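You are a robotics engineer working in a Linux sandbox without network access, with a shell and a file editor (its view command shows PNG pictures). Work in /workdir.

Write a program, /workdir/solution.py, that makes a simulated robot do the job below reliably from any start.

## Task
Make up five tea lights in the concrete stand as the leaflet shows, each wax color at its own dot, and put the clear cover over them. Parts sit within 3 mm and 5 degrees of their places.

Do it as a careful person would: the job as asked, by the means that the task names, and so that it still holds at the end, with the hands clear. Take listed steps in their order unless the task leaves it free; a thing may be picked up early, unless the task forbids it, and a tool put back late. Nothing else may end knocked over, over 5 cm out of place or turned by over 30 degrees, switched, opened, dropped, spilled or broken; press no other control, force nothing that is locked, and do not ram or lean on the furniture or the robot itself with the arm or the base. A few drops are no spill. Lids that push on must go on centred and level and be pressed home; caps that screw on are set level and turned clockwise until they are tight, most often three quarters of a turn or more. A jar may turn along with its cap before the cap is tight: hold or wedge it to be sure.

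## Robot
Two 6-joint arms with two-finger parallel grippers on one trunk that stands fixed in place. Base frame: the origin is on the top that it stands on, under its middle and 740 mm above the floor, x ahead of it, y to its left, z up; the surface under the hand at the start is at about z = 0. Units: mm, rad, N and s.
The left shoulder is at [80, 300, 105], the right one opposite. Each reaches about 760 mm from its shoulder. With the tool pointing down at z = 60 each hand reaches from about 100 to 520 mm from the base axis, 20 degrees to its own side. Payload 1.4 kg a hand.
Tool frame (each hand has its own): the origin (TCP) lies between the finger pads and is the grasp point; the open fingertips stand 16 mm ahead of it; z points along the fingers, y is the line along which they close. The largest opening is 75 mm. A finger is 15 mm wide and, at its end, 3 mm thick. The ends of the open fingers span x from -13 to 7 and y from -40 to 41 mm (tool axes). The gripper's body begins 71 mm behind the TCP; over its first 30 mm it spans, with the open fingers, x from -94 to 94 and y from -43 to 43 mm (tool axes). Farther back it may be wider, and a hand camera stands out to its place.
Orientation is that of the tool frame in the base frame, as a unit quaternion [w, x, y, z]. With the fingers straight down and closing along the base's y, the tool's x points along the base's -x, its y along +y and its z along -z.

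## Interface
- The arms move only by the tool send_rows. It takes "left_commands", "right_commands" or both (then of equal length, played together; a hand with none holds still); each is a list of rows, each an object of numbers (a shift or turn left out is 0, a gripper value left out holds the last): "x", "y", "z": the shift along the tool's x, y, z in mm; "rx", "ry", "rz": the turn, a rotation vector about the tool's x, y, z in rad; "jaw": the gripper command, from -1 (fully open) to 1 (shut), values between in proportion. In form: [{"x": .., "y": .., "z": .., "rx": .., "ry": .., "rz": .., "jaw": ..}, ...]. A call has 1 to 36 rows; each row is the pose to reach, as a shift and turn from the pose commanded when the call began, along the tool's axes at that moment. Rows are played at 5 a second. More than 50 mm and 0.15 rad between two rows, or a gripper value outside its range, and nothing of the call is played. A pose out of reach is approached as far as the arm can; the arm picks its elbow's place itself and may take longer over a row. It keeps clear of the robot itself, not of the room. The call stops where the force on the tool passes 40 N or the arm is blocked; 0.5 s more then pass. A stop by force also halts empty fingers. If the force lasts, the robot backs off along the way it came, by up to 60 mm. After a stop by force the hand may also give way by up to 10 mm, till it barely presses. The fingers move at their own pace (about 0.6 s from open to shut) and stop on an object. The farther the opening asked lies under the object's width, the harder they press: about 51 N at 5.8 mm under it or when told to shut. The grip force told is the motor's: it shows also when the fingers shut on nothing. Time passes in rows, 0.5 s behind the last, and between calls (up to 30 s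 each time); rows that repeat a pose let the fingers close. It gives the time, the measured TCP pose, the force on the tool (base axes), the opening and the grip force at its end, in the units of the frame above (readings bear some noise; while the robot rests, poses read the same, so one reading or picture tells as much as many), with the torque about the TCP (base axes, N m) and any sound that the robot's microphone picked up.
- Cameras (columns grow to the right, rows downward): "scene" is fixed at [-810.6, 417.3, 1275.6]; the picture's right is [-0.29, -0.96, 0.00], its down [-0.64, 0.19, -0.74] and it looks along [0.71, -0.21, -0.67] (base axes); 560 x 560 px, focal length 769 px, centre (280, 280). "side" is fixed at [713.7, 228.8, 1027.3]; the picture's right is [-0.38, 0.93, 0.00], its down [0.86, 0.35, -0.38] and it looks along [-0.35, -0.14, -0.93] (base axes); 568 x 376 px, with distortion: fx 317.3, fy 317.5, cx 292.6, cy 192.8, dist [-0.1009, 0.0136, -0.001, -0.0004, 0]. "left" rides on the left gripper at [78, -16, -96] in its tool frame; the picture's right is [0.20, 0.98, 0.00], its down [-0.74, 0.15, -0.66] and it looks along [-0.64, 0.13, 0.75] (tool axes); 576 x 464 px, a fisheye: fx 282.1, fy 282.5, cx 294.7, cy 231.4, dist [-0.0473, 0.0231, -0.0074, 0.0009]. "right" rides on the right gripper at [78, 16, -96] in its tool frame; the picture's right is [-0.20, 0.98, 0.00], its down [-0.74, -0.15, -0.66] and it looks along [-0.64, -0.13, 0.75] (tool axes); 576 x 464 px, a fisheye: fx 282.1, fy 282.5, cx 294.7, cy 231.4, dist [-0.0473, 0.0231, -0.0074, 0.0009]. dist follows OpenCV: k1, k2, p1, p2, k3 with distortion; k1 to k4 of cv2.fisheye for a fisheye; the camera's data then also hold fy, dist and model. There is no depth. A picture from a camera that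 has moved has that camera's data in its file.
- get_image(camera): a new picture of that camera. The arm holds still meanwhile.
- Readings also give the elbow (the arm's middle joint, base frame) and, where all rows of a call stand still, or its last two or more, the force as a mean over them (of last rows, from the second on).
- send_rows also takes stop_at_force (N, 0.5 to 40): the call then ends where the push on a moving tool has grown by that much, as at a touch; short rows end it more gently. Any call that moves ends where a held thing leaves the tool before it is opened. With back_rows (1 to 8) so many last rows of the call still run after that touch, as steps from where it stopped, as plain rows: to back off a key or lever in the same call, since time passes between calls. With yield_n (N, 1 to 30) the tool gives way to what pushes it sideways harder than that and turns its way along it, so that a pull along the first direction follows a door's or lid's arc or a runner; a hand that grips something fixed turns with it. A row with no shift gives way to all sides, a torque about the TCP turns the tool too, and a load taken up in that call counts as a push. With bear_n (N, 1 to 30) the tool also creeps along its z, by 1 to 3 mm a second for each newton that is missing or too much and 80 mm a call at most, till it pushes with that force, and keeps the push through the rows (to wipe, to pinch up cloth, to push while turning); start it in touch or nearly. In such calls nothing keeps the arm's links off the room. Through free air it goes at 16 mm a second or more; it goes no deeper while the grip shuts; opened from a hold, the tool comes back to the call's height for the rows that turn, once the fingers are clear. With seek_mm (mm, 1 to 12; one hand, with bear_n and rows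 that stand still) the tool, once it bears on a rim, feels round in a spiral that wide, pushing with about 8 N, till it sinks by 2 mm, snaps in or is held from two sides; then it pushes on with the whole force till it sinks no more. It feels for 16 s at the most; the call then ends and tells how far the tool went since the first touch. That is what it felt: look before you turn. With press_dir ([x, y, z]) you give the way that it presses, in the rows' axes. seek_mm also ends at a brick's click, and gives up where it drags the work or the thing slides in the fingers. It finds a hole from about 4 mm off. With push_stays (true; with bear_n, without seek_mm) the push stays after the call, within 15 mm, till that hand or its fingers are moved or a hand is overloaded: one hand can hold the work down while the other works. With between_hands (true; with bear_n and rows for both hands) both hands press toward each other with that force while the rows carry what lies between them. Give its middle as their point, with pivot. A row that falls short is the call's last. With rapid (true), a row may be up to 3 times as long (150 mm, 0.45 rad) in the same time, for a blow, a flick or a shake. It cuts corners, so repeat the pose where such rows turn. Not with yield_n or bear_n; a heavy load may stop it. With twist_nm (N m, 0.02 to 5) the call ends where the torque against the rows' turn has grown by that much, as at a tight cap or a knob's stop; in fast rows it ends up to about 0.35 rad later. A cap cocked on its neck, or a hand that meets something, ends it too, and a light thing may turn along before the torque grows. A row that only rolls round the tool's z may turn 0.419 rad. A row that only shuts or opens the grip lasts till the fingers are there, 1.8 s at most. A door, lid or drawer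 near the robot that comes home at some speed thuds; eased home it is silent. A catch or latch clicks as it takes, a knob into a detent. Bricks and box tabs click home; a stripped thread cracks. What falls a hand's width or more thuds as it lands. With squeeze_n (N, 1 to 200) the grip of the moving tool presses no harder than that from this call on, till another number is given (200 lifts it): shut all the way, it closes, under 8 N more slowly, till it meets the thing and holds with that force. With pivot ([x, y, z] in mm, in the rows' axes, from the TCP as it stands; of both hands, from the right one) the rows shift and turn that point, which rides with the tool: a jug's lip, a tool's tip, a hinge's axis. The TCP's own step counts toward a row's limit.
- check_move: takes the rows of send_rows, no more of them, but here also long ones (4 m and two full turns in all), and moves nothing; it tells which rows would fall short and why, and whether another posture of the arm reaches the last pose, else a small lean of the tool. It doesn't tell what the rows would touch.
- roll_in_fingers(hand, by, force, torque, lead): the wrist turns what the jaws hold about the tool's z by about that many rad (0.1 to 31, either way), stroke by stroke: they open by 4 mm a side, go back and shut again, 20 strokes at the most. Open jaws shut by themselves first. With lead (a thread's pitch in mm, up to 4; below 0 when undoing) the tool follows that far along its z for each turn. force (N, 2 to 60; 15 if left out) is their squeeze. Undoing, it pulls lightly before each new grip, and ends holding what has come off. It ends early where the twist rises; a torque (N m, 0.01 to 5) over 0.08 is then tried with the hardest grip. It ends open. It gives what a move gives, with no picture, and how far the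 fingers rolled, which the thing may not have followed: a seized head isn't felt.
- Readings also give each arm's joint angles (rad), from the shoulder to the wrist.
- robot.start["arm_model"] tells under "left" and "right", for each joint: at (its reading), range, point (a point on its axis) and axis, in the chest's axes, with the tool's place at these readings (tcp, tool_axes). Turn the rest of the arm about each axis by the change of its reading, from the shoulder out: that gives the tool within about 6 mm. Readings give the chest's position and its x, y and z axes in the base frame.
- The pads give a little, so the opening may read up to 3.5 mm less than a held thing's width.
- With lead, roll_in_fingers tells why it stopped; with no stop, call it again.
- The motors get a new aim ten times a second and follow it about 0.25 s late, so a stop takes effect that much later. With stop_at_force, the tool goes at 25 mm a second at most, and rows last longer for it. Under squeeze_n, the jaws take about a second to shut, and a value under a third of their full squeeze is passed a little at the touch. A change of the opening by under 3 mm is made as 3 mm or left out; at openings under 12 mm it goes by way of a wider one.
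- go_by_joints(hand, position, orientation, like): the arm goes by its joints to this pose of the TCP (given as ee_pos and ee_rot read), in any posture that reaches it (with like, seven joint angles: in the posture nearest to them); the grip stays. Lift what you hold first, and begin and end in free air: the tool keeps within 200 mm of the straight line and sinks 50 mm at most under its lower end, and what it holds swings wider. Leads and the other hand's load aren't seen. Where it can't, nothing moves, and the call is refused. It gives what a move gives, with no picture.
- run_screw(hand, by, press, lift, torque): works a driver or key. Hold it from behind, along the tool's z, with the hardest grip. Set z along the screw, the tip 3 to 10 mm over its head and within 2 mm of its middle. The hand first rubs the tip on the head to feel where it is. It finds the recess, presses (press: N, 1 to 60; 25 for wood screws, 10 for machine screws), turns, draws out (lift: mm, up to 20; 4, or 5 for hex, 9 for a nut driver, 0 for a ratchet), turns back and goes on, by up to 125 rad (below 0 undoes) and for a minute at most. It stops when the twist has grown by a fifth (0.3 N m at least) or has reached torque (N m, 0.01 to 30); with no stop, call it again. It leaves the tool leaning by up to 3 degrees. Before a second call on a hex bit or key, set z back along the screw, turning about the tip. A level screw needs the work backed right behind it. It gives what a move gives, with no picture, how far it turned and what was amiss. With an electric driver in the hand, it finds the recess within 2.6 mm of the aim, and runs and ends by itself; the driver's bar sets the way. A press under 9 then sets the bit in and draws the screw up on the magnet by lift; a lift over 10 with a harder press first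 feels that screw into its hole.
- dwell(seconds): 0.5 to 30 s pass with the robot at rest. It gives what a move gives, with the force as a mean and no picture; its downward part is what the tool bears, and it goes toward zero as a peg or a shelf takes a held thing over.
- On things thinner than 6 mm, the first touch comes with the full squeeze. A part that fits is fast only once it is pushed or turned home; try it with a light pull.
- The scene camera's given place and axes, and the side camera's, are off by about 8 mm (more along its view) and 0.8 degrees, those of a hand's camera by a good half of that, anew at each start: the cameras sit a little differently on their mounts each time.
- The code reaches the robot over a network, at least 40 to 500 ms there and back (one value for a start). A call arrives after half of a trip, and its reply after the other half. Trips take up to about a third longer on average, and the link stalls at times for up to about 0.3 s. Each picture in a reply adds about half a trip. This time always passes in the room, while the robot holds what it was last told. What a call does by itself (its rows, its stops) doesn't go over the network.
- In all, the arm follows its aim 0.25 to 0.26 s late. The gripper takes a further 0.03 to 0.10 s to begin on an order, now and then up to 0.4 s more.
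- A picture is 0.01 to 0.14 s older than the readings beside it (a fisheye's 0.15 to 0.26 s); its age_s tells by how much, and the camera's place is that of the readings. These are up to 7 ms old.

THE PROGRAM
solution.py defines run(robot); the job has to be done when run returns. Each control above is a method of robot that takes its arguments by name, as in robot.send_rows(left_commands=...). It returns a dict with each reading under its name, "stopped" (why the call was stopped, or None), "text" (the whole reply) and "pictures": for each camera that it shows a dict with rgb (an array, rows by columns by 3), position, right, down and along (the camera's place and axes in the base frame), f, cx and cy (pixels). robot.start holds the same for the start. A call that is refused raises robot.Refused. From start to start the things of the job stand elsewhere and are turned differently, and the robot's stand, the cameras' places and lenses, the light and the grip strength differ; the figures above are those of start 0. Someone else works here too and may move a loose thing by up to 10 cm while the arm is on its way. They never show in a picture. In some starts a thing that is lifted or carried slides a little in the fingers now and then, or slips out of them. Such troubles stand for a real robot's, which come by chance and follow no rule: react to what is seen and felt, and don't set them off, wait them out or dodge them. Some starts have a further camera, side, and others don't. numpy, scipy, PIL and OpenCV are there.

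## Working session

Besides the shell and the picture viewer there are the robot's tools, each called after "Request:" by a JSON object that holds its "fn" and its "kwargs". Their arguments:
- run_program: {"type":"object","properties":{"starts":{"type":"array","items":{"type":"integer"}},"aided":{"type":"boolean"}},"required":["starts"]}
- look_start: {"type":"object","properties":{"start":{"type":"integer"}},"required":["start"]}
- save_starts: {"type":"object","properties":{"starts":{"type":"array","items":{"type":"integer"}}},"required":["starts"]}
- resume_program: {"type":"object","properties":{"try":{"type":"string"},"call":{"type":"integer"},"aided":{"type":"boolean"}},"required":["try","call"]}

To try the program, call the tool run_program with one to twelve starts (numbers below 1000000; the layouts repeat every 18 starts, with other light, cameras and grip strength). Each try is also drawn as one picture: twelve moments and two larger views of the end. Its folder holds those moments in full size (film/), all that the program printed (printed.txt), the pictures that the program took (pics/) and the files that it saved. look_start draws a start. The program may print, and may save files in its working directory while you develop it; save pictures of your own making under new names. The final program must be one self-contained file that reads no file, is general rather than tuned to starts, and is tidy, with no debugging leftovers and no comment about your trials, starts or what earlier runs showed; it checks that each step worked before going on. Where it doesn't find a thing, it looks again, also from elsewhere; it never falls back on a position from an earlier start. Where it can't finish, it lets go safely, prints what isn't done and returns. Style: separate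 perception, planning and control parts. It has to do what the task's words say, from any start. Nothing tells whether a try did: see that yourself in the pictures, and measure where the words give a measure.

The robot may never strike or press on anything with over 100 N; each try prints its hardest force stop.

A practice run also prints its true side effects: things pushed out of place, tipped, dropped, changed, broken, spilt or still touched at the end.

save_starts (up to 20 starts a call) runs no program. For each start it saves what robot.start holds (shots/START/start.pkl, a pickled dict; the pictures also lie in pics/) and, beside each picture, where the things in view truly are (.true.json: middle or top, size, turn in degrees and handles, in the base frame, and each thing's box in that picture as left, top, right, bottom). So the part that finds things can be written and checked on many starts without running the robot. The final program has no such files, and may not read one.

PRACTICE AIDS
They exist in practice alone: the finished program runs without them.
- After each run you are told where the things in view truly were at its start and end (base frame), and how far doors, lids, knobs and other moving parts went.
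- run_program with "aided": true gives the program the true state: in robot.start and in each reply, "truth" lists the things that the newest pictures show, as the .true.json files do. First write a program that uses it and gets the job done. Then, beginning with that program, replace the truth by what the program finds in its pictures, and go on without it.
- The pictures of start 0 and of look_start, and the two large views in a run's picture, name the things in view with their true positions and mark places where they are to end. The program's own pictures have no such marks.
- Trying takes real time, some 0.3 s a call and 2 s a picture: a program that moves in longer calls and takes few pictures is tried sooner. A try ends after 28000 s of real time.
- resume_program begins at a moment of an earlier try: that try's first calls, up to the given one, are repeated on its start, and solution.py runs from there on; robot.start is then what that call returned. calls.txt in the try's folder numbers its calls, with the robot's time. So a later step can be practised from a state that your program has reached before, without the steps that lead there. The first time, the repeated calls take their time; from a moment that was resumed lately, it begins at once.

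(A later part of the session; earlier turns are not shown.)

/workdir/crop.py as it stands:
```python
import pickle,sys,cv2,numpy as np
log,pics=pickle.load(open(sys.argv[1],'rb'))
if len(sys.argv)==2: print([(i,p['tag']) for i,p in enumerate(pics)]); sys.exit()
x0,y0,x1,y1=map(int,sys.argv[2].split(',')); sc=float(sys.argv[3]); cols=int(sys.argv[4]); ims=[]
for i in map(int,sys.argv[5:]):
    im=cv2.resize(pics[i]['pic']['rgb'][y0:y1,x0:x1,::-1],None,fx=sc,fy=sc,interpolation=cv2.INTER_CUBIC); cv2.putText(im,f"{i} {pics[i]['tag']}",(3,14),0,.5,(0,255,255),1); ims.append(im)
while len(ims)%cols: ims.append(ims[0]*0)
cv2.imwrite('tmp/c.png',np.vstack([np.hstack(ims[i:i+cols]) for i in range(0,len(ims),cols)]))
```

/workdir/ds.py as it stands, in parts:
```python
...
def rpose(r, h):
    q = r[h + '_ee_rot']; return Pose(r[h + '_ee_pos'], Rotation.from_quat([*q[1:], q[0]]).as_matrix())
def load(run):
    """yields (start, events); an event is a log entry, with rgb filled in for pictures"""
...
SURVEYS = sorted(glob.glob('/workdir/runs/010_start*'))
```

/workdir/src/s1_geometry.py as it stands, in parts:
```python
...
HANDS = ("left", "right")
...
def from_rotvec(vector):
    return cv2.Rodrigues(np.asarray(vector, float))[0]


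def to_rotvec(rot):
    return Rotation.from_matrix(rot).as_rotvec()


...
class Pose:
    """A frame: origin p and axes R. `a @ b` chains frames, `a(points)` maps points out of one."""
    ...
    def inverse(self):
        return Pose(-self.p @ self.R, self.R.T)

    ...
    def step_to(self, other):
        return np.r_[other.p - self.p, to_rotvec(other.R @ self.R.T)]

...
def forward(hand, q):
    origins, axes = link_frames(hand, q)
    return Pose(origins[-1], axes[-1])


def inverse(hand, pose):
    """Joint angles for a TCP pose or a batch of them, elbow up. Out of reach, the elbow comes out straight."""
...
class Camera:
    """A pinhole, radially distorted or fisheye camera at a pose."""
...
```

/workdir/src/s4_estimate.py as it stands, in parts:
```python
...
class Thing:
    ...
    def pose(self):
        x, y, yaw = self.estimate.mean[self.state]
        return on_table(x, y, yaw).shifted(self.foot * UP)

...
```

```bash
cd /workdir; python3 - <<'E'
import pickle
L=pickle.load(open('layouts.pkl','rb'))
print(type(L), len(L))
k=list(L)[0] if isinstance(L,dict) else 0
print(L[k])
E
cat plotlay.py; ls runs/008_start9/pics | head -80; cat runs/008_start9/calls.txt | head -30
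```

```text
<class 'dict'> 18
{'things': [('stand', 'concrete', 416.0, -29.0, -176.0), ('cup', 'tea', 484.0, 194.0, 19.0), ('cup', 'tea', 533.0, 105.0, 51.0), ('cup', 'tea', 781.0, -65.0, 97.0), ('cup', 'tea', 633.0, 84.0, 179.0), ('cup', 'tea', 679.0, -112.0, 9.0), ('wick', 'tea', 657.0, -168.0, 82.0), ('wick', 'tea', 561.0, 50.0, -109.0), ('wick', 'tea', 446.0, -216.0, 177.0), ('wick', 'tea', 297.0, 192.0, -134.0), ('wick', 'tea', 252.0, 81.0, 179.0), ('wax', 'pink', 393.0, 169.0, 161.0), ('wax', 'yellow', 18.0, -115.0, -44.0), ('wax', 'green', 349.0, 57.0, -177.0), ('wax', 'blue', 437.0, 92.0, 167.0), ('wax', 'purple', 183.0, 36.0, 155.0), ('cover', 'clear', 339.0, -129.0, -178.0), (None, 'leaflet', 335.0, -360.0, -178.0)], 'leaflet': (np.float64(338.0), np.float64(-374.0), np.float64(-3.0931853071795867))}
from ds import *
LAY=pickle.load(open('/workdir/layouts.pkl','rb'))
COL=dict(pink=(180,150,255),yellow=(0,220,255),green=(0,200,0),blue=(255,120,0),purple=(220,60,160))
def draw(L,s,sc=.3):
    im=np.full((int(1000*sc),int(1050*sc),3),50,np.uint8)
    P=lambda x,y:(int((550-y)*sc),int((900-x)*sc))
    for h in HANDS:
        cv2.circle(im,P(*ARM_BASE[h][:2]),int(40*sc),(200,200,200),1); cv2.circle(im,P(*ARM_BASE[h][:2]),int(470*sc),(90,90,90),1); cv2.circle(im,P(*ARM_BASE[h][:2]),int(690*sc),(70,70,120),1)
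    cv2.circle(im,P(0,0),int(50*sc),(200,200,200),1)
    T=on_table(*L['leaflet']); cv2.polylines(im,[np.array([P(*p[:2]) for p in T([[-210,-96,0],[210,-96,0],[210,96,0],[-210,96,0]])])],True,(255,255,255))
    for k,c,x,y,yaw in L['things']:
        if k in RADIUS: cv2.circle(im,P(x,y),int(RADIUS[k]*sc+1),COL.get(c,(255,255,255) if k=='wick' else (170,170,170)),-1 if k!='cup' else 1)
        else: cv2.polylines(im,[np.array([P(*p[:2]) for p in on_table(x,y,np.radians(yaw))([[-126,-29,0],[126,-29,0],[126,29,0],[-126,29,0]])])],True,(255,255,0) if k=='cover' else (0,120,255))
    cv2.putText(im,f"{s} n={len(L['things'])}",(3,14),0,.5,(0,255,255)); return im
if __name__=='__main__':
    ims=[draw(LAY[s],s) for s in range(18)]
    cv2.imwrite('/workdir/tmp/m.png',np.vstack([np.hstack(ims[i:i+6]) for i in (0,6,12)]))
000_left.json
000_left.png
000_right.json
000_right.png
000_scene.json
000_scene.png
000_side.json
000_side.png
015_left.json
015_left.png
018_left.json
018_left.png
030_left.json
030_left.png
038_left.json
038_left.png
046_left.json
046_left.png
054_left.json
054_left.png
059_left.json
059_left.png
077_left.json
077_left.png
079_left.json
079_left.png
092_left.json
092_left.png
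100_left.json
100_left.png
108_left.json
108_left.png
116_left.json
116_left.png
121_left.json
121_left.png
129_left.json
129_left.png
132_left.json
132_left.png
143_left.json
143_left.png
151_left.json
151_left.png
159_left.json
159_left.png
167_left.json
167_left.png
172_left.json
172_left.png
190_left.json
190_left.png
192_left.json
192_left.png
203_left.json
203_left.png
211_left.json
211_left.png
218_left.json
218_left.png
226_left.json
226_left.png
228_left.json
228_left.png
231_left.json
231_left.png
250_left.json
250_left.png
252_left.json
252_left.png
263_left.json
263_left.png
270_left.json
270_left.png
278_left.json
278_left.png
282_left.json
282_left.png
284_left.json
284_left.png
1 0.9 s go_by_joints
2 2.1 s send_rows
3 3.9 s send_rows
4 5.1 s send_rows
5 6.2 s send_rows
6 7.8 s send_rows
7 8.9 s send_rows
8 10.0 s send_rows
9 11.1 s send_rows
10 12.2 s send_rows
11 13.3 s send_rows
12 14.4 s send_rows
13 14.6 s get_image
14 17.2 s send_rows
15 17.4 s get_image
16 19.2 s send_rows
17 21.5 s send_rows
18 23.2 s send_rows
19 24.3 s send_rows
20 25.4 s send_rows
21 26.5 s send_rows
22 27.6 s send_rows
23 28.7 s send_rows
24 29.8 s send_rows
25 30.0 s get_image
26 31.1 s send_rows
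27 32.2 s send_rows
28 33.3 s send_rows
29 34.4 s send_rows
30 35.5 s send_rows
```

```bash
cd /workdir; mkdir -p bak && cp -r src bak/src_ctx3; python3 plotlay.py; python3 crop.py runs/008_start9/log.pkl; python3 crop.py runs/006_start2/log.pkl
```

```text
[(0, 'at cup'), (1, 'grip cup'), (2, 'over cup'), (3, 'over cup'), (4, 'over cup'), (5, 'over cup'), (6, 'done cup'), (7, 'at cup'), (8, 'grip cup'), (9, 'over cup'), (10, 'over cup'), (11, 'over cup'), (12, 'over cup'), (13, 'done cup'), (14, 'at cup'), (15, 'grip cup'), (16, 'over cup'), (17, 'over cup'), (18, 'over cup'), (19, 'over cup'), (20, 'done cup'), (21, 'at wick'), (22, 'grip wick'), (23, 'over wick'), (24, 'over wick'), (25, 'over wick'), (26, 'over wick'), (27, 'down wick'), (28, 'done wick'), (29, 'at wick'), (30, 'grip wick'), (31, 'over wick'), (32, 'over wick'), (33, 'over wick'), (34, 'over wick'), (35, 'down wick'), (36, 'done wick'), (37, 'at wick'), (38, 'grip wick'), (39, 'over wick'), (40, 'over wick'), (41, 'down wick'), (42, 'done wick'), (43, 'at wick'), (44, 'grip wick'), (45, 'over wick'), (46, 'over wick'), (47, 'down wick'), (48, 'done wick'), (49, 'at wick'), (50, 'grip wick'), (51, 'over wick'), (52, 'over wick'), (53, 'over wick'), (54, 'over wick'), (55, 'down wick'), (56, 'done wick'), (57, 'at wick'), (58, 'grip wick'), (59, 'over wick'), (60, 'over wick'), (61, 'over wick'), (62, 'over wick'), (63, 'down wick'), (64, 'done wick'), (65, 'at wick'), (66, 'grip wick'), (67, 'over wick'), (68, 'over wick'), (69, 'over wick'), (70, 'over wick'), (71, 'down wick'), (72, 'done wick'), (73, 'at wick'), (74, 'grip wick'), (75, 'over wick'), (76, 'down wick'), (77, 'done wick'), (78, 'at wax'), (79, 'grip wax'), (80, 'over wax'), (81, 'over wax'), (82, 'over wax'), (83, 'over wax'), (84,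 'down wax'), (85, 'down wax'), (86, 'down wax'), (87, 'down wax'), (88, 'down wax'), (89, 'done wax'), (90, 'at wax'), (91, 'grip wax'), (92, 'over wax'), (93, 'over wax'), (94, 'over wax'), (95, 'over wax'), (96, 'down wax'), (97, 'down wax'), (98, 'down wax'), (99, 'down wax'), (100, 'down wax'), (101, 'done wax'), (102, 'at wax'), (103, 'grip wax'), (104, 'over wax'), (105, 'over wax'), (106, 'down wax'), (107, 'down wax'), (108, 'down wax'), (109, 'down wax'), (110, 'down wax'), (111, 'done wax')]
[(0, 'pre cup'), (1, 'at cup'), (2, 'grip cup'), (3, 'lift cup'), (4, 'over cup'), (5, 'over cup'), (6, 'over cup'), (7, 'down cup'), (8, 'open cup'), (9, 'done cup'), (10, 'pre cup'), (11, 'at cup'), (12, 'grip cup'), (13, 'lift cup'), (14, 'over cup'), (15, 'over cup'), (16, 'down cup'), (17, 'open cup'), (18, 'done cup'), (19, 'pre cup'), (20, 'at cup'), (21, 'grip cup'), (22, 'lift cup'), (23, 'over cup'), (24, 'over cup'), (25, 'over cup'), (26, 'down cup'), (27, 'open cup'), (28, 'done cup'), (29, 'pre wick'), (30, 'at wick'), (31, 'grip wick'), (32, 'lift wick'), (33, 'over wick'), (34, 'over wick'), (35, 'over wick'), (36, 'down wick'), (37, 'open wick'), (38, 'done wick'), (39, 'pre wick'), (40, 'at wick'), (41, 'grip wick'), (42, 'lift wick'), (43, 'over wick'), (44, 'over wick'), (45, 'over wick'), (46, 'down wick'), (47, 'open wick'), (48, 'done wick'), (49, 'pre wax'), (50, 'at wax'), (51, 'grip wax'), (52, 'lift wax'), (53, 'over wax'), (54, 'over wax'), (55, 'down wax'), (56, 'down wax'), (57, 'down wax'), (58, 'down wax'), (59, 'down wax'), (60, 'open wax'), (61, 'done wax'), (62, 'pre wax'), (63, 'at wax'), (64, 'grip wax'), (65, 'lift wax'), (66, 'over wax'), (67, 'over wax'), (68, 'over wax'), (69, 'down wax'), (70, 'down wax'), (71, 'down wax'), (72, 'down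 wax'), (73, 'down wax'), (74, 'open wax'), (75, 'done wax')]
```

View /workdir/tmp/m.png

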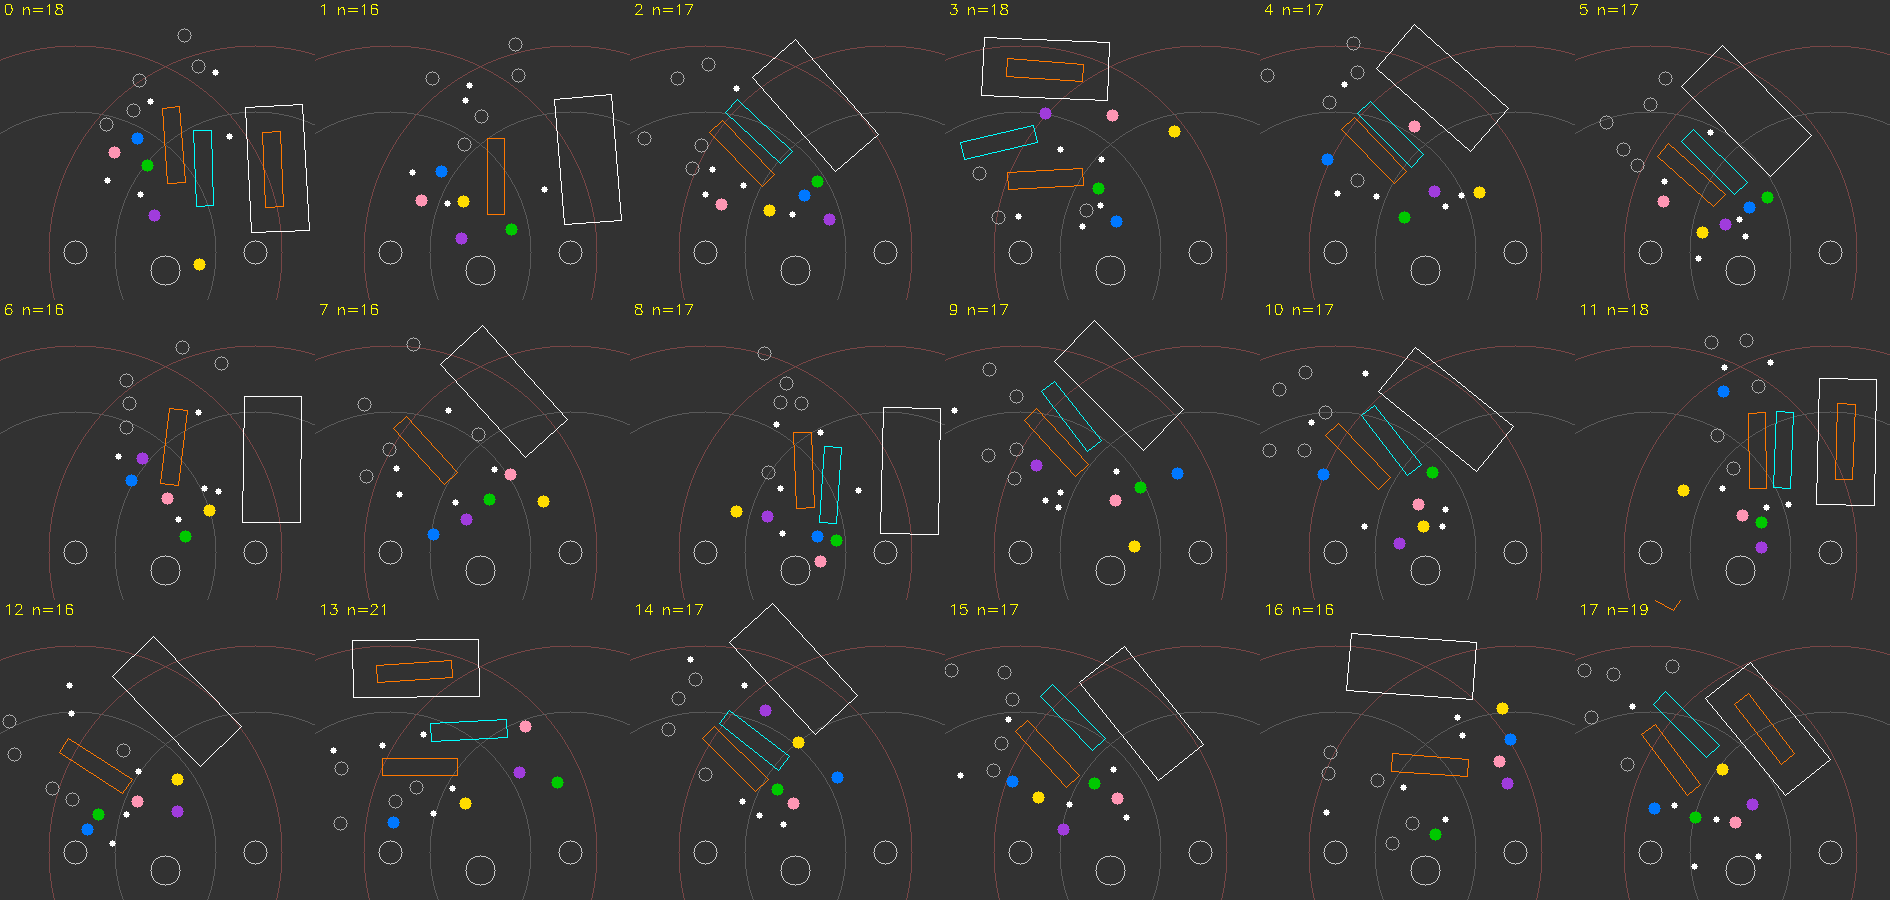

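```bash
cd /workdir; python3 crop.py runs/006_start2/log.pkl 100,60,500,380 1.2 4 0 2 3 5 29 31 32 34 50 51 52 54; cp tmp/c.png tmp/c2.png; python3 crop.py runs/008_start9/log.pkl 100,60,500,380 1.2 4 6 20 22 26 27 28 77 79 83 89 101 111
```

```text
(no output)
```

View /workdir/tmp/c2.png

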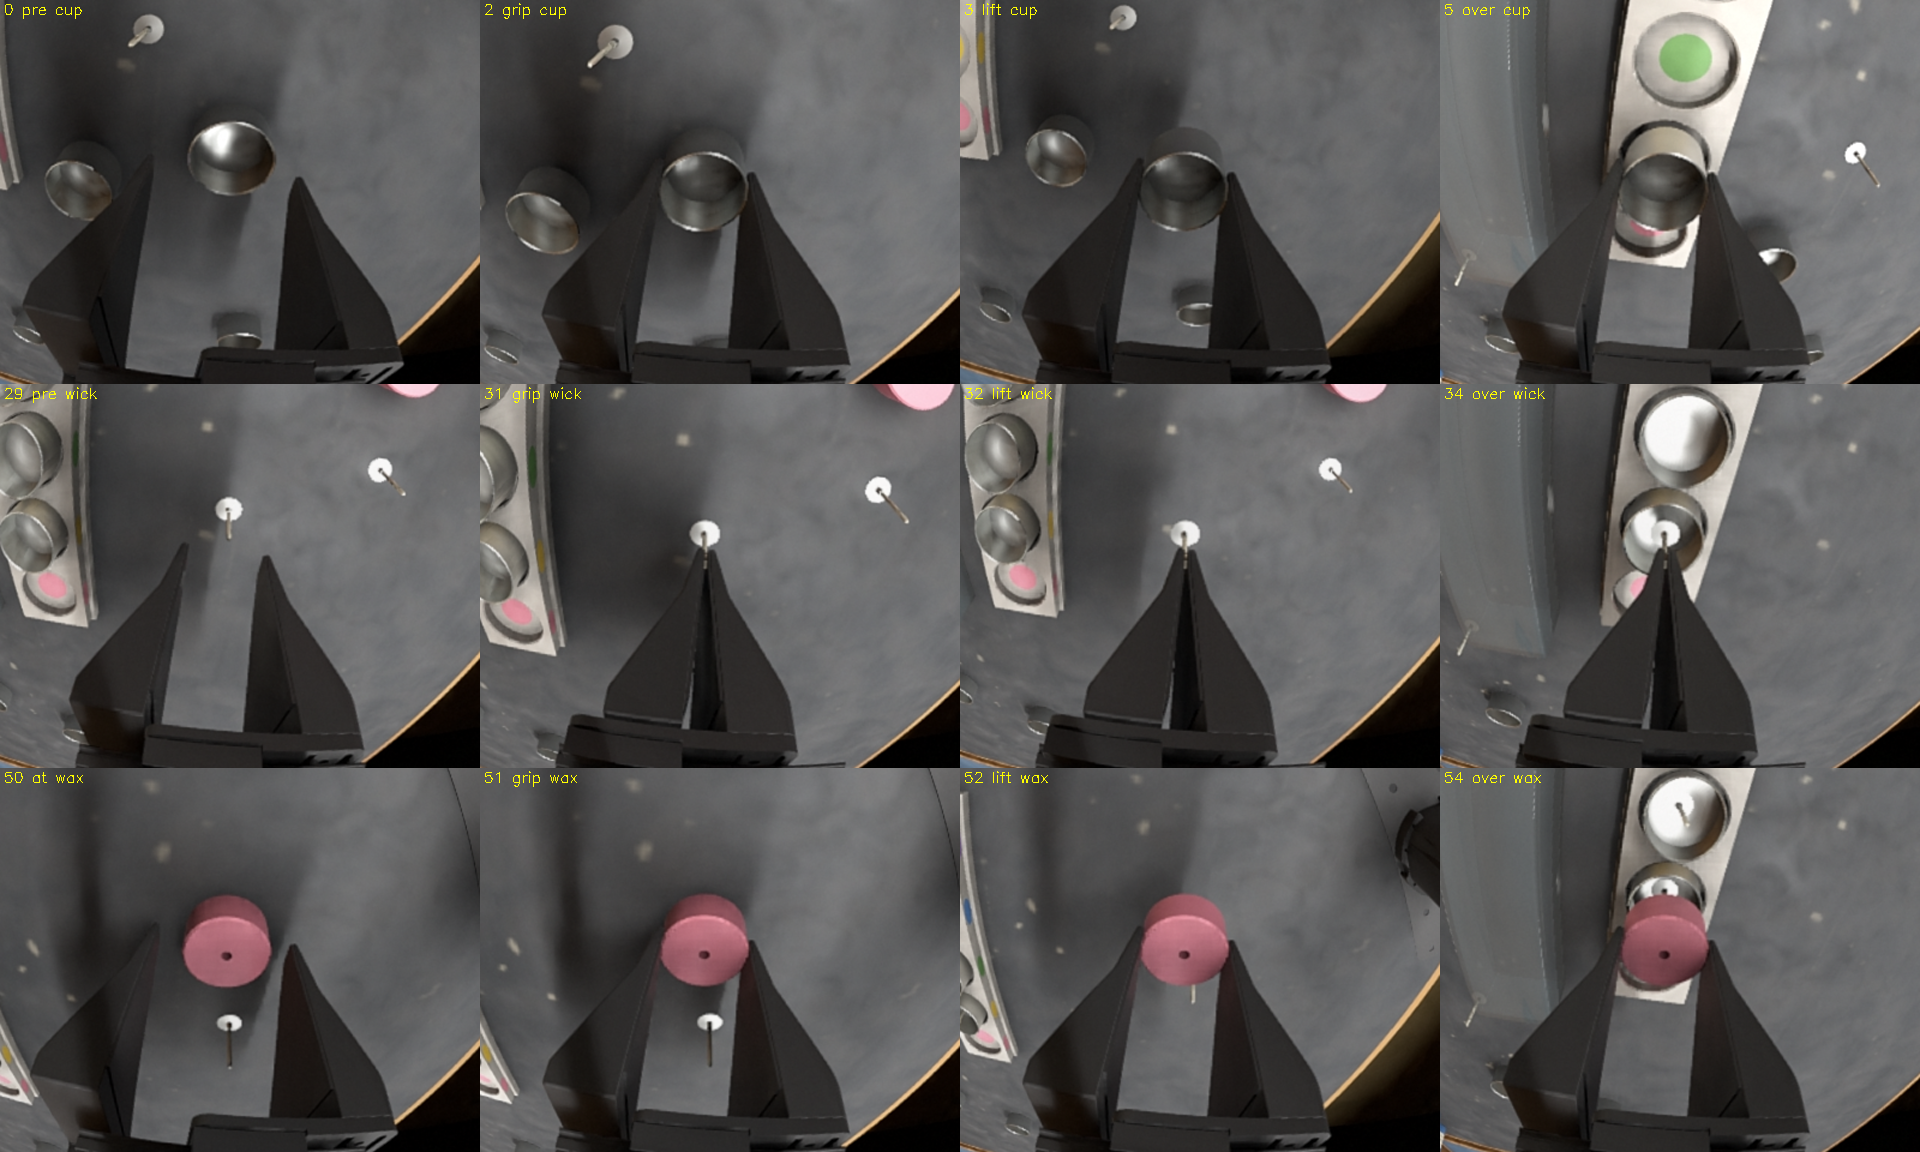

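View /workdir/tmp/c.png

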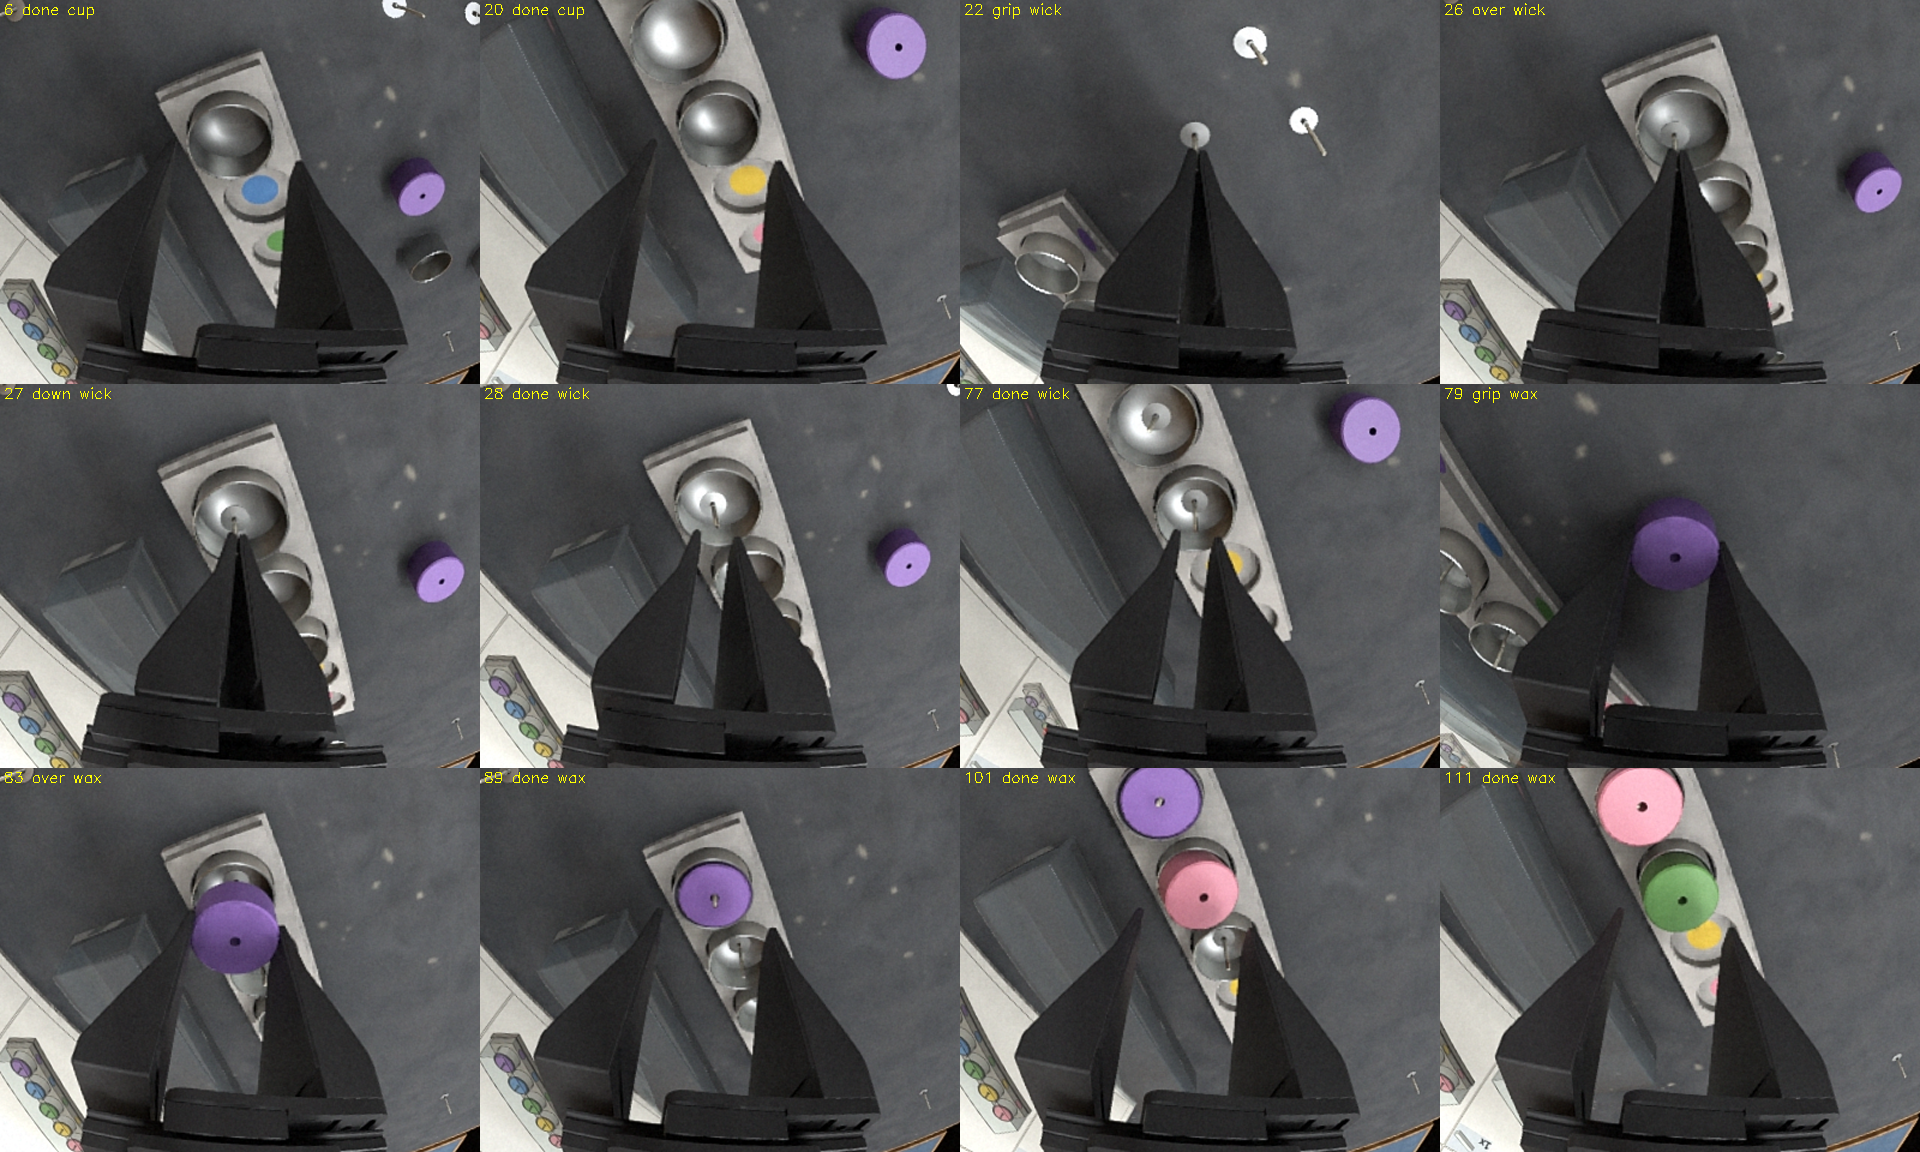

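```bash
cd /workdir; ls exp; grep -n "squeeze\|grip(" exp/e3.py exp/mini.py | head -20; python3 - <<'E'
from ds import *
s,log=load(SURVEYS[0])
print({k:v for k,v in s['pictures']['left'].items() if k!='rgb'})
e=[e for e in log if e['name']=='get_image'][3]; print(e['reply'].keys()); print(e['reply']['pictures']); print(e['reply'].get('truth',[])[:2])
i=log.index(e); print({k:v for k,v in log[i-1]['reply'].items() if k not in('truth',)})
M={h:rpose(s,h).inverse()@Camera(s['pictures'][h]).pose for h in HANDS}
for i,e in enumerate(log[:40]):
    if e['name']=='get_image':
        h=e['args']['camera']; T=Camera(e['reply']['pictures'][h]).pose@M[h].inverse(); d=rpose(log[i-1]['reply'],h).step_to(T); print(d[:3],np.degrees(d[3:]),round(e['dt'],2),round(log[i-1]['dt'],2))
E
```

```text
e1.py
e2.py
e3.py
e4.py
mini.py
rec.py
exp/e3.py:8:        m.jaw(to, 6, squeeze_n=sq); m.look('grip ' + key); print('grip', key, m.r['left_opening'], m.r['left_gripper_force']); m.go(P(p, 85), 15)
exp/e3.py:21:            T = over('cup', goal, 27 + 21); m.go(P(T.p, 27 + 11), 3); m.jaw(50, squeeze_n=200); m.go(P(T.p, 70), 15); m.look('done cup'); cups.append(T_('cup', goal)[0]); print('cup', goal, T_('cup', goal))
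{'position': array([321.5, 281.5, 212.2]), 'right': array([-0.2 ,  0.98,  0.  ]), 'down': array([0.75, 0.16, 0.64]), 'along': array([ 0.63,  0.13, -0.77]), 'f': 282.1, 'cx': 294.7, 'cy': 231.4, 'fy': 282.5, 'dist': array([-0.05,  0.02, -0.01,  0.  ]), 'model': 'fisheye', 'age_s': 0.204}
dict_keys(['stopped', 'taken', 'truth', 'pictures'])
{'left': {'position': array([225.3,  98.4, 220.7]), 'right': array([0.98, 0.18, 0.03]), 'down': array([ 0.1 , -0.7 ,  0.71]), 'along': array([ 0.15, -0.69, -0.71]), 'f': 282.1, 'cx': 294.7, 'cy': 231.4, 'fy': 282.5, 'dist': array([-0.05,  0.02, -0.01,  0.  ]), 'model': 'fisheye', 'age_s': 0.231, 'file': '/workdir/runs/010_start0/pics/011_left.png'}}
[{'name': 'concrete tea light stand', 'centre': [416.0, -29.0, 9.0], 'size': [252.0, 58.0, 18.0], 'yaw': -176.0, 'tilt': 0, 'foot_top_z': [0.0, 18.0]}, {'name': 'tea light cup', 'centre': [484.0, 194.0, 11.0], 'size': [41.0, 41.0, 22.0], 'yaw': 19.0, 'tilt': 0, 'foot_top_z': [0.0, 22.0]}]Traceback (most recent call last):
  File "<stdin>", line 5, in <module>
ValueError: The truth value of an array with more than one element is ambiguous. Use a.any() or a.all()
```

```bash
cd /workdir; sed -n 1,40p exp/e3.py | cut -c1-260; python3 - <<'E'
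from ds import *
s,log=load(SURVEYS[0])
print(s['pictures']['left']['right'].tolist(), s['left_ee_rot'])
print({k:v for k,v in log[5]['reply'].items() if k not in('truth',)})
M={h:rpose(s,h).inverse()@Camera(s['pictures'][h]).pose for h in HANDS}
for i,e in enumerate(log[:30]):
    if e['name']=='get_image':
        h=e['args']['camera']; T=Camera(e['reply']['pictures'][h]).pose@M[h].inverse(); d=rpose(log[i-1]['reply'],h).step_to(T); print(d[:3],np.degrees(d[3:]),round(e['dt'],2),round(log[i-1]['dt'],2), e['reply']['taken'])
E
```

```text
def run(robot):
    m = Mini(robot, 'left', [-.08, -.27, -1.17, .33, -.74, -1.58], [.02, .2, .81, .9])
    st = on_table(425, 179, np.radians(-137)); R = tool_axes(np.radians(10))
    def P(p, z): return Pose(at_height(p, z), R)
    def T_(key, p): t = m.near(key, np.array(p, float)); return np.array(t['centre']), t['tilt']
    def pick(key, p, z, op, to, sq):
        m.go(P(m.tool.p, 90)); m.go(P(p, 90), opening=op); m.go(P(p, z + 20)); m.settle(P(p, z + 20), 1); m.go(P(p, z), 8); m.settle(P(p, z)); m.look('at ' + key)
        m.jaw(to, 6, squeeze_n=sq); m.look('grip ' + key); print('grip', key, m.r['left_opening'], m.r['left_gripper_force']); m.go(P(p, 85), 15)
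    def over(key, goal, z):
        T = P(goal, 85); m.go(T); T = P(goal, z); m.go(T, 10)
        for i in range(4):
            m.settle(T); m.look('over ' + key); t = m.near(key, m.tool.p)
            e = np.array(goal[:2]) - t['centre'][:2]
            if np.abs(e).max() < .6: break
            T = T.shifted(np.r_[e * .8, 0])
        return T
    try:
        cups = []
        for k, p, to, sq in ((4, (305, 317), 38, 3), (3, (383, 404), 38, 200), (2, (403, 312), 0, 2.5)):
            pick('cup', p, 27, 52, to, sq); goal = st([POCKETS[k], 0, 0]).round()
            T = over('cup', goal, 27 + 21); m.go(P(T.p, 27 + 11), 3); m.jaw(50, squeeze_n=200); m.go(P(T.p, 70), 15); m.look('done cup'); cups.append(T_('cup', goal)[0]); print('cup', goal, T_('cup', goal))
        for c, p, offs in zip(cups, ((260, 166), (209, 173), (232, 214)), ((8, 5, 3, 2, 1, 0), (0,), (2,))):
            z = 40
            for off in offs:
                pick('wick', p, z, 20, 0, 8); goal = c + [off, 0, 0]
                T = over('wick', goal, 40 + 18); m.go(P(T.p, 40 + 13), 3); m.look('down wick'); a = T_('wick', c); m.jaw(14); m.go(P(T.p, 75), 10); m.look('done wick'); p, tilt = T_('wick', c)
                print('wick off', off, 'held', a[0] - c, a[1], 'free', p - c, tilt, m.near('wick', c)['foot_top_z']); z = 51
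        for c, p, off in zip(cups, ((349, 245), (232, -18), (275, -101)), (0, 1, 0)):
            pick('wax', p, 28, 50, 0, 8); T = over('wax', c + [off, 0, 0], 28 + 46)
            for z in (40, 35, 30, 26, 23):
                m.go(P(T.p, 28 + z), 2); m.look('down wax'); a = T_('wax', c); b = T_('wick', c); print('  wax', a[0] - c, a[1], 'wick', b[0] - c, b[1], m.r['left_wrist_force'], m.tool.p[2].round(1))
            m.jaw(44); m.go(P(T.p, 85), 10); m.look('done wax'); a = T_('wax', c); b = T_('wick', c); print('wax', a[0] - c, a[1], 'wick', b[0] - c, b[1])
    finally: m.save()
[-0.2029, 0.9791, 0.0009] [-0.01, -0.001, 1.0, -0.002]
{'stopped': None, 'clock': 12.8, 'left_ee_pos': [159.5, 107.4, 116.6], 'left_ee_rot': [-0.07, 0.345, 0.934, 0.063], 'left_wrist_force': [1.2, -0.2, 0.4], 'left_moment': [0.01, 0.04, -0.05], 'left_opening': 75.0, 'left_gripper_force': 0.1, 'left_joint angles': [1.035, 0.117, 0.0, 1.782, 1.431, 1.58, 0.328], 'left_elbow': [85.7, 256.0, 367.0], 'right_ee_pos': [262.3, -281.2, 174.3], 'right_ee_rot': [0.05, -0.047, 0.998, 0.002], 'right_wrist_force': [2.0, 0.1, 1.1], 'right_moment': [-0.03, 0.02, -0.02], 'right_opening': 75.0, 'right_gripper_force': 0.0, 'right_joint angles': [0.093, -0.166, 0.0, 1.766, 1.44, 1.571, -0.002], 'right_elbow': [36.9, -302.1, 365.0], "left joints allow a turn about the tool's z of": [2.443, -1.745], 'chest position': [0.0, -0.1, 105.1], 'chest axes': [[1.0, 0.0, 0.0], [0.0, 1.0, 0.0], [0.0, 0.0, 1.0]], 'pictures': {}}
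[0.37 0.87 0.17] [-0.09  0.06  0.26] 1.03 1.02 
[-0.95 -0.28 -0.08] [0.05 0.02 0.02] 0.64 1.82 
[-0.75 -0.19 -0.27] [0.01 0.04 0.06] 0.84 1.77 
[-1.41  0.04 -0.3 ] [-0.    0.02  0.06] 0.71 1.41 
[ 0.   -0.39  0.11] [-0.05  0.02 -0.  ] 0.73 1.93 
[-0.71 -0.46 -0.38] [ 0.08  0.1  -0.05] 0.66 1.91 
[0.7  0.43 0.22] [-0.06 -0.18  0.  ] 0.7 1.88 
[0.62 1.07 0.01] [ 0.1  -0.11  0.04] 0.64 1.13 
[ 0.19 -0.43 -0.55] [-0.07  0.01 -0.05] 0.71 1.47 
[ 0.04  0.   -0.03] [-0.05 -0.05  0.04] 0.63 1.4 
[-1.05 -0.17 -0.15] [-0.01  0.04  0.15] 0.73 1.44 
[-0.95 -0.48  0.11] [-0.03  0.06  0.05] 0.71 1.36 
[-0.62 -0.54  0.18] [-0.02  0.08 -0.  ] 0.73 1.15 
[-0.29 -0.6   0.21] [-0.11  0.    0.01] 0.59 1.43 
```

```bash
cd /workdir; python3 - <<'E'
from ds import *
np.set_printoptions(precision=4)
for h in HANDS:
    A=[]
    for n in range(36):
        s=pickle.load(open(f'shots/{n}/start.pkl','rb')); M=rpose(s,h).inverse()@Camera(s['pictures'][h]).pose; A.append(np.r_[M.p,to_rotvec(M.R)])
        if n<4: print(s['pictures'][h]['f'],s['pictures'][h]['cx'],s['pictures'][h]['cy'],s['pictures'][h]['dist'])
    A=np.array(A); print(h,A.mean(0),A.std(0), from_rotvec(A.mean(0)[3:]).T)
E
```

```text
282.1 294.7 231.4 [-0.0473  0.0231 -0.0074  0.0009]
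282.1 294.7 231.4 [-0.0473  0.0231 -0.0074  0.0009]
282.1 294.7 231.4 [-0.0473  0.0231 -0.0074  0.0009]
282.1 294.7 231.4 [-0.0473  0.0231 -0.0074  0.0009]
left [ 78.3346 -16.1056 -95.9901  -0.5997  -0.4876   1.3037] [0.5858 0.5896 0.4044 0.0013 0.0013 0.0013] [[ 0.2031  0.9792 -0.0004]
 [-0.7386  0.153  -0.6565]
 [-0.6428  0.1336  0.7543]]
282.1 294.7 231.4 [-0.0473  0.0231 -0.0074  0.0009]
282.1 294.7 231.4 [-0.0473  0.0231 -0.0074  0.0009]
282.1 294.7 231.4 [-0.0473  0.0231 -0.0074  0.0009]
282.1 294.7 231.4 [-0.0473  0.0231 -0.0074  0.0009]
right [ 78.0186  16.2613 -95.7238  -0.5148  -0.6324   1.6896] [0.6073 0.5401 0.4602 0.0015 0.0012 0.0014] [[-0.2026  0.9793  0.0001]
 [-0.7387 -0.1528 -0.6565]
 [-0.6429 -0.1331  0.7543]]
```

```bash
cd /workdir; python3 - <<'E'
from ds import *
np.set_printoptions(precision=2)
for run in SURVEYS:
    s,log=load(run)
    for hand in HANDS:
        A=[]
        for i,e in enumerate(log):
            if e['name']=='get_image' and e['args']['camera']==hand:
                M=rpose(log[i-1]['reply'],hand).inverse()@Camera(e['reply']['pictures'][hand]).pose; A.append(np.r_[M.p,np.degrees(to_rotvec(M.R))])
        M=rpose(s,hand).inverse()@Camera(s['pictures'][hand]).pose
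        A=np.array(A); print(run[-7:],hand,len(A),A.mean(0),A.std(0),np.r_[M.p,np.degrees(to_rotvec(M.R))]-A.mean(0))
s,log=load(SURVEYS[0])
for e in log[:12]:
    if e['name']=='send_rows':
        r=e['reply']; h='left'; q=np.array(r[h+'_joint angles']); T=rpose(r,h); print(q, np.degrees(inverse(h,T)), r['right_ee_pos'], r['right_ee_rot'])
E
```

```text
_start0 left 16 [ 78.61 -15.88 -96.12 -34.33 -27.98  74.75] [0.49 0.39 0.29 0.05 0.07 0.07] [ 0.06  0.55  0.04 -0.06 -0.01  0.07]
_start0 right 8 [ 77.71  16.16 -95.75 -29.48 -36.28  96.84] [0.2  0.47 0.18 0.07 0.06 0.05] [-0.23  0.39  0.05 -0.03  0.04  0.11]
start11 left 16 [ 78.23 -15.68 -95.93 -34.33 -28.    74.73] [0.49 0.4  0.23 0.04 0.06 0.05] [-0.19  0.39 -0.17  0.03  0.06  0.04]
start11 right 8 [ 78.24  15.38 -95.7  -29.49 -36.25  96.85] [0.38 0.26 0.11 0.08 0.05 0.02] [-0.58  0.19 -0.17 -0.04 -0.01  0.11]
start16 left 18 [ 78.76 -16.4  -96.16 -34.38 -27.95  74.66] [0.36 0.55 0.25 0.06 0.05 0.04] [ 0.37  0.02 -0.02 -0.04  0.06 -0.01]
start16 right 12 [ 78.08  16.63 -95.79 -29.52 -36.24  96.78] [0.4  0.36 0.27 0.06 0.07 0.03] [-0.02  0.12 -0.12  0.08  0.02 -0.01]
start17 left 14 [ 78.31 -16.83 -96.08 -34.38 -28.    74.59] [0.57 0.29 0.18 0.08 0.05 0.06] [-0.44 -0.3   0.04 -0.02  0.01  0.03]
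start17 right 5 [ 78.67  16.89 -95.81 -29.49 -36.26  96.7 ] [0.31 0.18 0.2  0.11 0.1  0.02] [ 0.46 -0.55 -0.52 -0.07  0.03  0.01]
start22 left 18 [ 78.46 -15.82 -96.1  -34.34 -27.96  74.63] [0.38 0.46 0.46 0.07 0.07 0.07] [-0.17  0.18  0.17  0.03 -0.11 -0.11]
start22 right 6 [ 78.07  15.78 -95.92 -29.51 -36.23  96.72] [0.26 0.34 0.15 0.05 0.07 0.04] [-0.64  0.46  0.43 -0.08 -0.08 -0.04]
_start3 left 18 [ 78.4  -15.66 -96.06 -34.36 -27.93  74.66] [0.58 0.35 0.23 0.06 0.07 0.04] [-0.19  0.27 -0.08 -0.01 -0.04 -0.01]
_start3 right 12 [ 77.75  15.78 -95.67 -29.52 -36.23  96.82] [0.41 0.36 0.27 0.05 0.04 0.05] [-0.45  0.06 -0.29  0.01  0.11 -0.05]
start31 left 17 [ 78.58 -15.8  -96.15 -34.3  -27.93  74.71] [0.38 0.46 0.34 0.08 0.07 0.08] [0.08 0.26 0.14 0.05 0.05 0.05]
start31 right 12 [ 77.93  16.11 -95.88 -29.49 -36.16  96.89] [0.26 0.37 0.25 0.1  0.05 0.06] [-0.53  0.47  0.05  0.16 -0.05 -0.01]
_start5 left 15 [ 78.67 -15.81 -96.11 -34.31 -27.97  74.66] [0.42 0.44 0.21 0.04 0.06 0.05] [ 0.07  0.03 -0.24  0.02  0.05 -0.01]
_start5 right 5 [ 77.68  16.35 -95.86 -29.53 -36.19  96.73] [0.24 0.72 0.24 0.07 0.05 0.07] [ 0.13  0.16  0.57 -0.01 -0.07  0.05]
[0.01 0.45 0.   1.32 1.4  1.57 0.01] [-0.38 25.85 75.37 79.93  0.24 -0.49] [262.5, -280.7, 174.5] [0.051, -0.048, 0.998, 0.002]
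[-0.56  0.13  0.    1.76  1.44  1.58  0.33] [ 32.29   7.09 101.22  82.46  -0.81 -18.86] [262.4, -281.0, 174.4] [0.05, -0.047, 0.998, 0.002]
[ 0.36  0.12  0.    1.78  1.43  1.56 -0.34] [-20.51   7.2  101.73  82.09   0.71  19.16] [262.4, -281.2, 174.4] [0.05, -0.047, 0.998, 0.002]
[1.03 0.12 0.   1.78 1.43 1.58 0.33] [-59.34   6.76 102.05  81.99  -0.55 -18.85] [262.3, -281.2, 174.3] [0.05, -0.047, 0.998, 0.002]
[ 1.07  0.34  0.    1.4   1.33  1.58 -0.53] [-61.3   19.49  79.99  76.29  -0.58  30.34] [262.2, -281.2, 174.3] [0.05, -0.047, 0.998, 0.002]
[0.34 0.36 0.   1.39 1.32 1.56 0.53] [-19.19  20.91  79.51  75.45   0.49 -30.23] [262.2, -281.1, 174.3] [0.05, -0.047, 0.998, 0.002]
[-0.14  0.34  0.    1.4   1.32  1.57 -0.53] [ 7.94 19.51 80.24 75.71  0.23 30.08] [262.1, -281.2, 174.3] [0.05, -0.047, 0.998, 0.002]
```

```bash
cd /workdir; python3 - <<'E'
from ds import *
np.set_printoptions(precision=2)
def fromq(r,h):
    j=np.array(r[h+'_joint angles']); return np.array([-j[0],j[1],j[3],j[4],np.pi/2-j[5],-j[6]])
MOUNT={'left':Pose([78.4,-16.1,-96],from_rotvec([-0.5997,-0.4876,1.3037])),'right':Pose([78.0,16.1,-95.8],from_rotvec([-0.5148,-0.6324,1.6896]))}
for run in SURVEYS[:5]:
    s,log=load(run)
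    for hand in HANDS:
        A=[];B=[];C=[]
        for i,e in enumerate(log):
            if e['name']=='get_image' and e['args']['camera']==hand:
                r=log[i-1]['reply']; F=forward(hand,fromq(r,hand)); T=rpose(r,hand); P=Camera(e['reply']['pictures'][hand]).pose@MOUNT[hand].inverse()
                f=lambda a,b:a.step_to(b)*[1,1,1,57.3,57.3,57.3]
                A.append(f(F,T)); B.append(f(F,P)); C.append(f(T,P))
        print(run[-7:],hand[0],'F-T',np.mean(A,0)[:3],np.std(A,0),'F-P',np.mean(B,0)[:3],np.std(B,0),'T-P',np.std(C,0))
E
sed -n 1,30p tmp/cal.py | cut -c1-220
```

```text
_start0 l F-T [0.04 0.14 0.2 ] [0.26 0.26 0.23 0.06 0.06 0.05] F-P [-0.39  0.49  0.28] [0.26 0.34 0.26 0.06 0.06 0.08] T-P [0.26 0.29 0.21 0.05 0.05 0.07]
_start0 r F-T [  0.1  525.61   0.06] [  0.12 245.15   0.24   8.46   0.07  52.88] F-P [  0.36 525.82   0.1 ] [  0.33 245.19   0.28   8.48   0.07  52.91] T-P [0.38 0.31 0.16 0.05 0.06 0.04]
start11 l F-T [-0.04  0.   -0.03] [0.21 0.24 0.27 0.07 0.07 0.06] F-P [ 0.15  0.6  -0.02] [0.23 0.26 0.3  0.05 0.05 0.05] T-P [0.29 0.3  0.19 0.05 0.06 0.05]
start11 r F-T [ -0.04 541.27   0.16] [  0.2  220.88   0.19   8.18   0.09  50.04] F-P [  0.44 540.56  -0.01] [  0.25 220.85   0.2    8.19   0.05  50.03] T-P [0.25 0.12 0.1  0.06 0.03 0.03]
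start16 l F-T [ 0.01 -0.02 -0.04] [0.2  0.21 0.36 0.06 0.07 0.05] F-P [-0.72 -0.3   0.02] [0.26 0.31 0.37 0.06 0.05 0.04] T-P [0.17 0.2  0.18 0.06 0.05 0.03]
start16 r F-T [  0.03 345.51   0.04] [  0.22 337.29   0.22   7.94   0.09  72.05] F-P [ -0.19 346.13   0.02] [  0.28 337.06   0.27   7.96   0.06  72.04] T-P [0.26 0.32 0.24 0.05 0.06 0.03]
start17 l F-T [ 0.01 -0.07 -0.15] [0.18 0.3  0.27 0.05 0.07 0.08] F-P [ 0.39 -0.96  0.03] [0.21 0.3  0.23 0.04 0.05 0.06] T-P [0.2  0.18 0.2  0.03 0.05 0.05]
start17 r F-T [  0.04 658.35  -0.07] [  0.21 179.59   0.15   9.12   0.05  39.47] F-P [ -1.02 658.27  -0.16] [  0.2  179.62   0.2    9.07   0.09  39.48] T-P [0.23 0.22 0.1  0.05 0.05 0.07]
start22 l F-T [ 0.04 -0.07  0.02] [0.27 0.29 0.29 0.04 0.09 0.07] F-P [-0.05  0.42  0.08] [0.39 0.48 0.67 0.05 0.08 0.08] T-P [0.34 0.41 0.49 0.05 0.07 0.07]
start22 r F-T [  0.03 570.98   0.05] [  0.34 257.76   0.14   9.27   0.06  58.89] F-P [  0.33 570.77   0.1 ] [  0.4  257.57   0.16   9.26   0.07  58.92] T-P [0.3  0.26 0.07 0.03 0.05 0.04]
from t3 import *
CAL=pickle.load(open('/workdir/tmp/cal.pkl','rb'))
def cviews(run):
    out=[]
    for h,no,p,c,clear in CAL[run][0]: v=View(p,c); v.clear=clear; v.tag=f'{h[0]}{no}'; out.append(v)
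    return out
```

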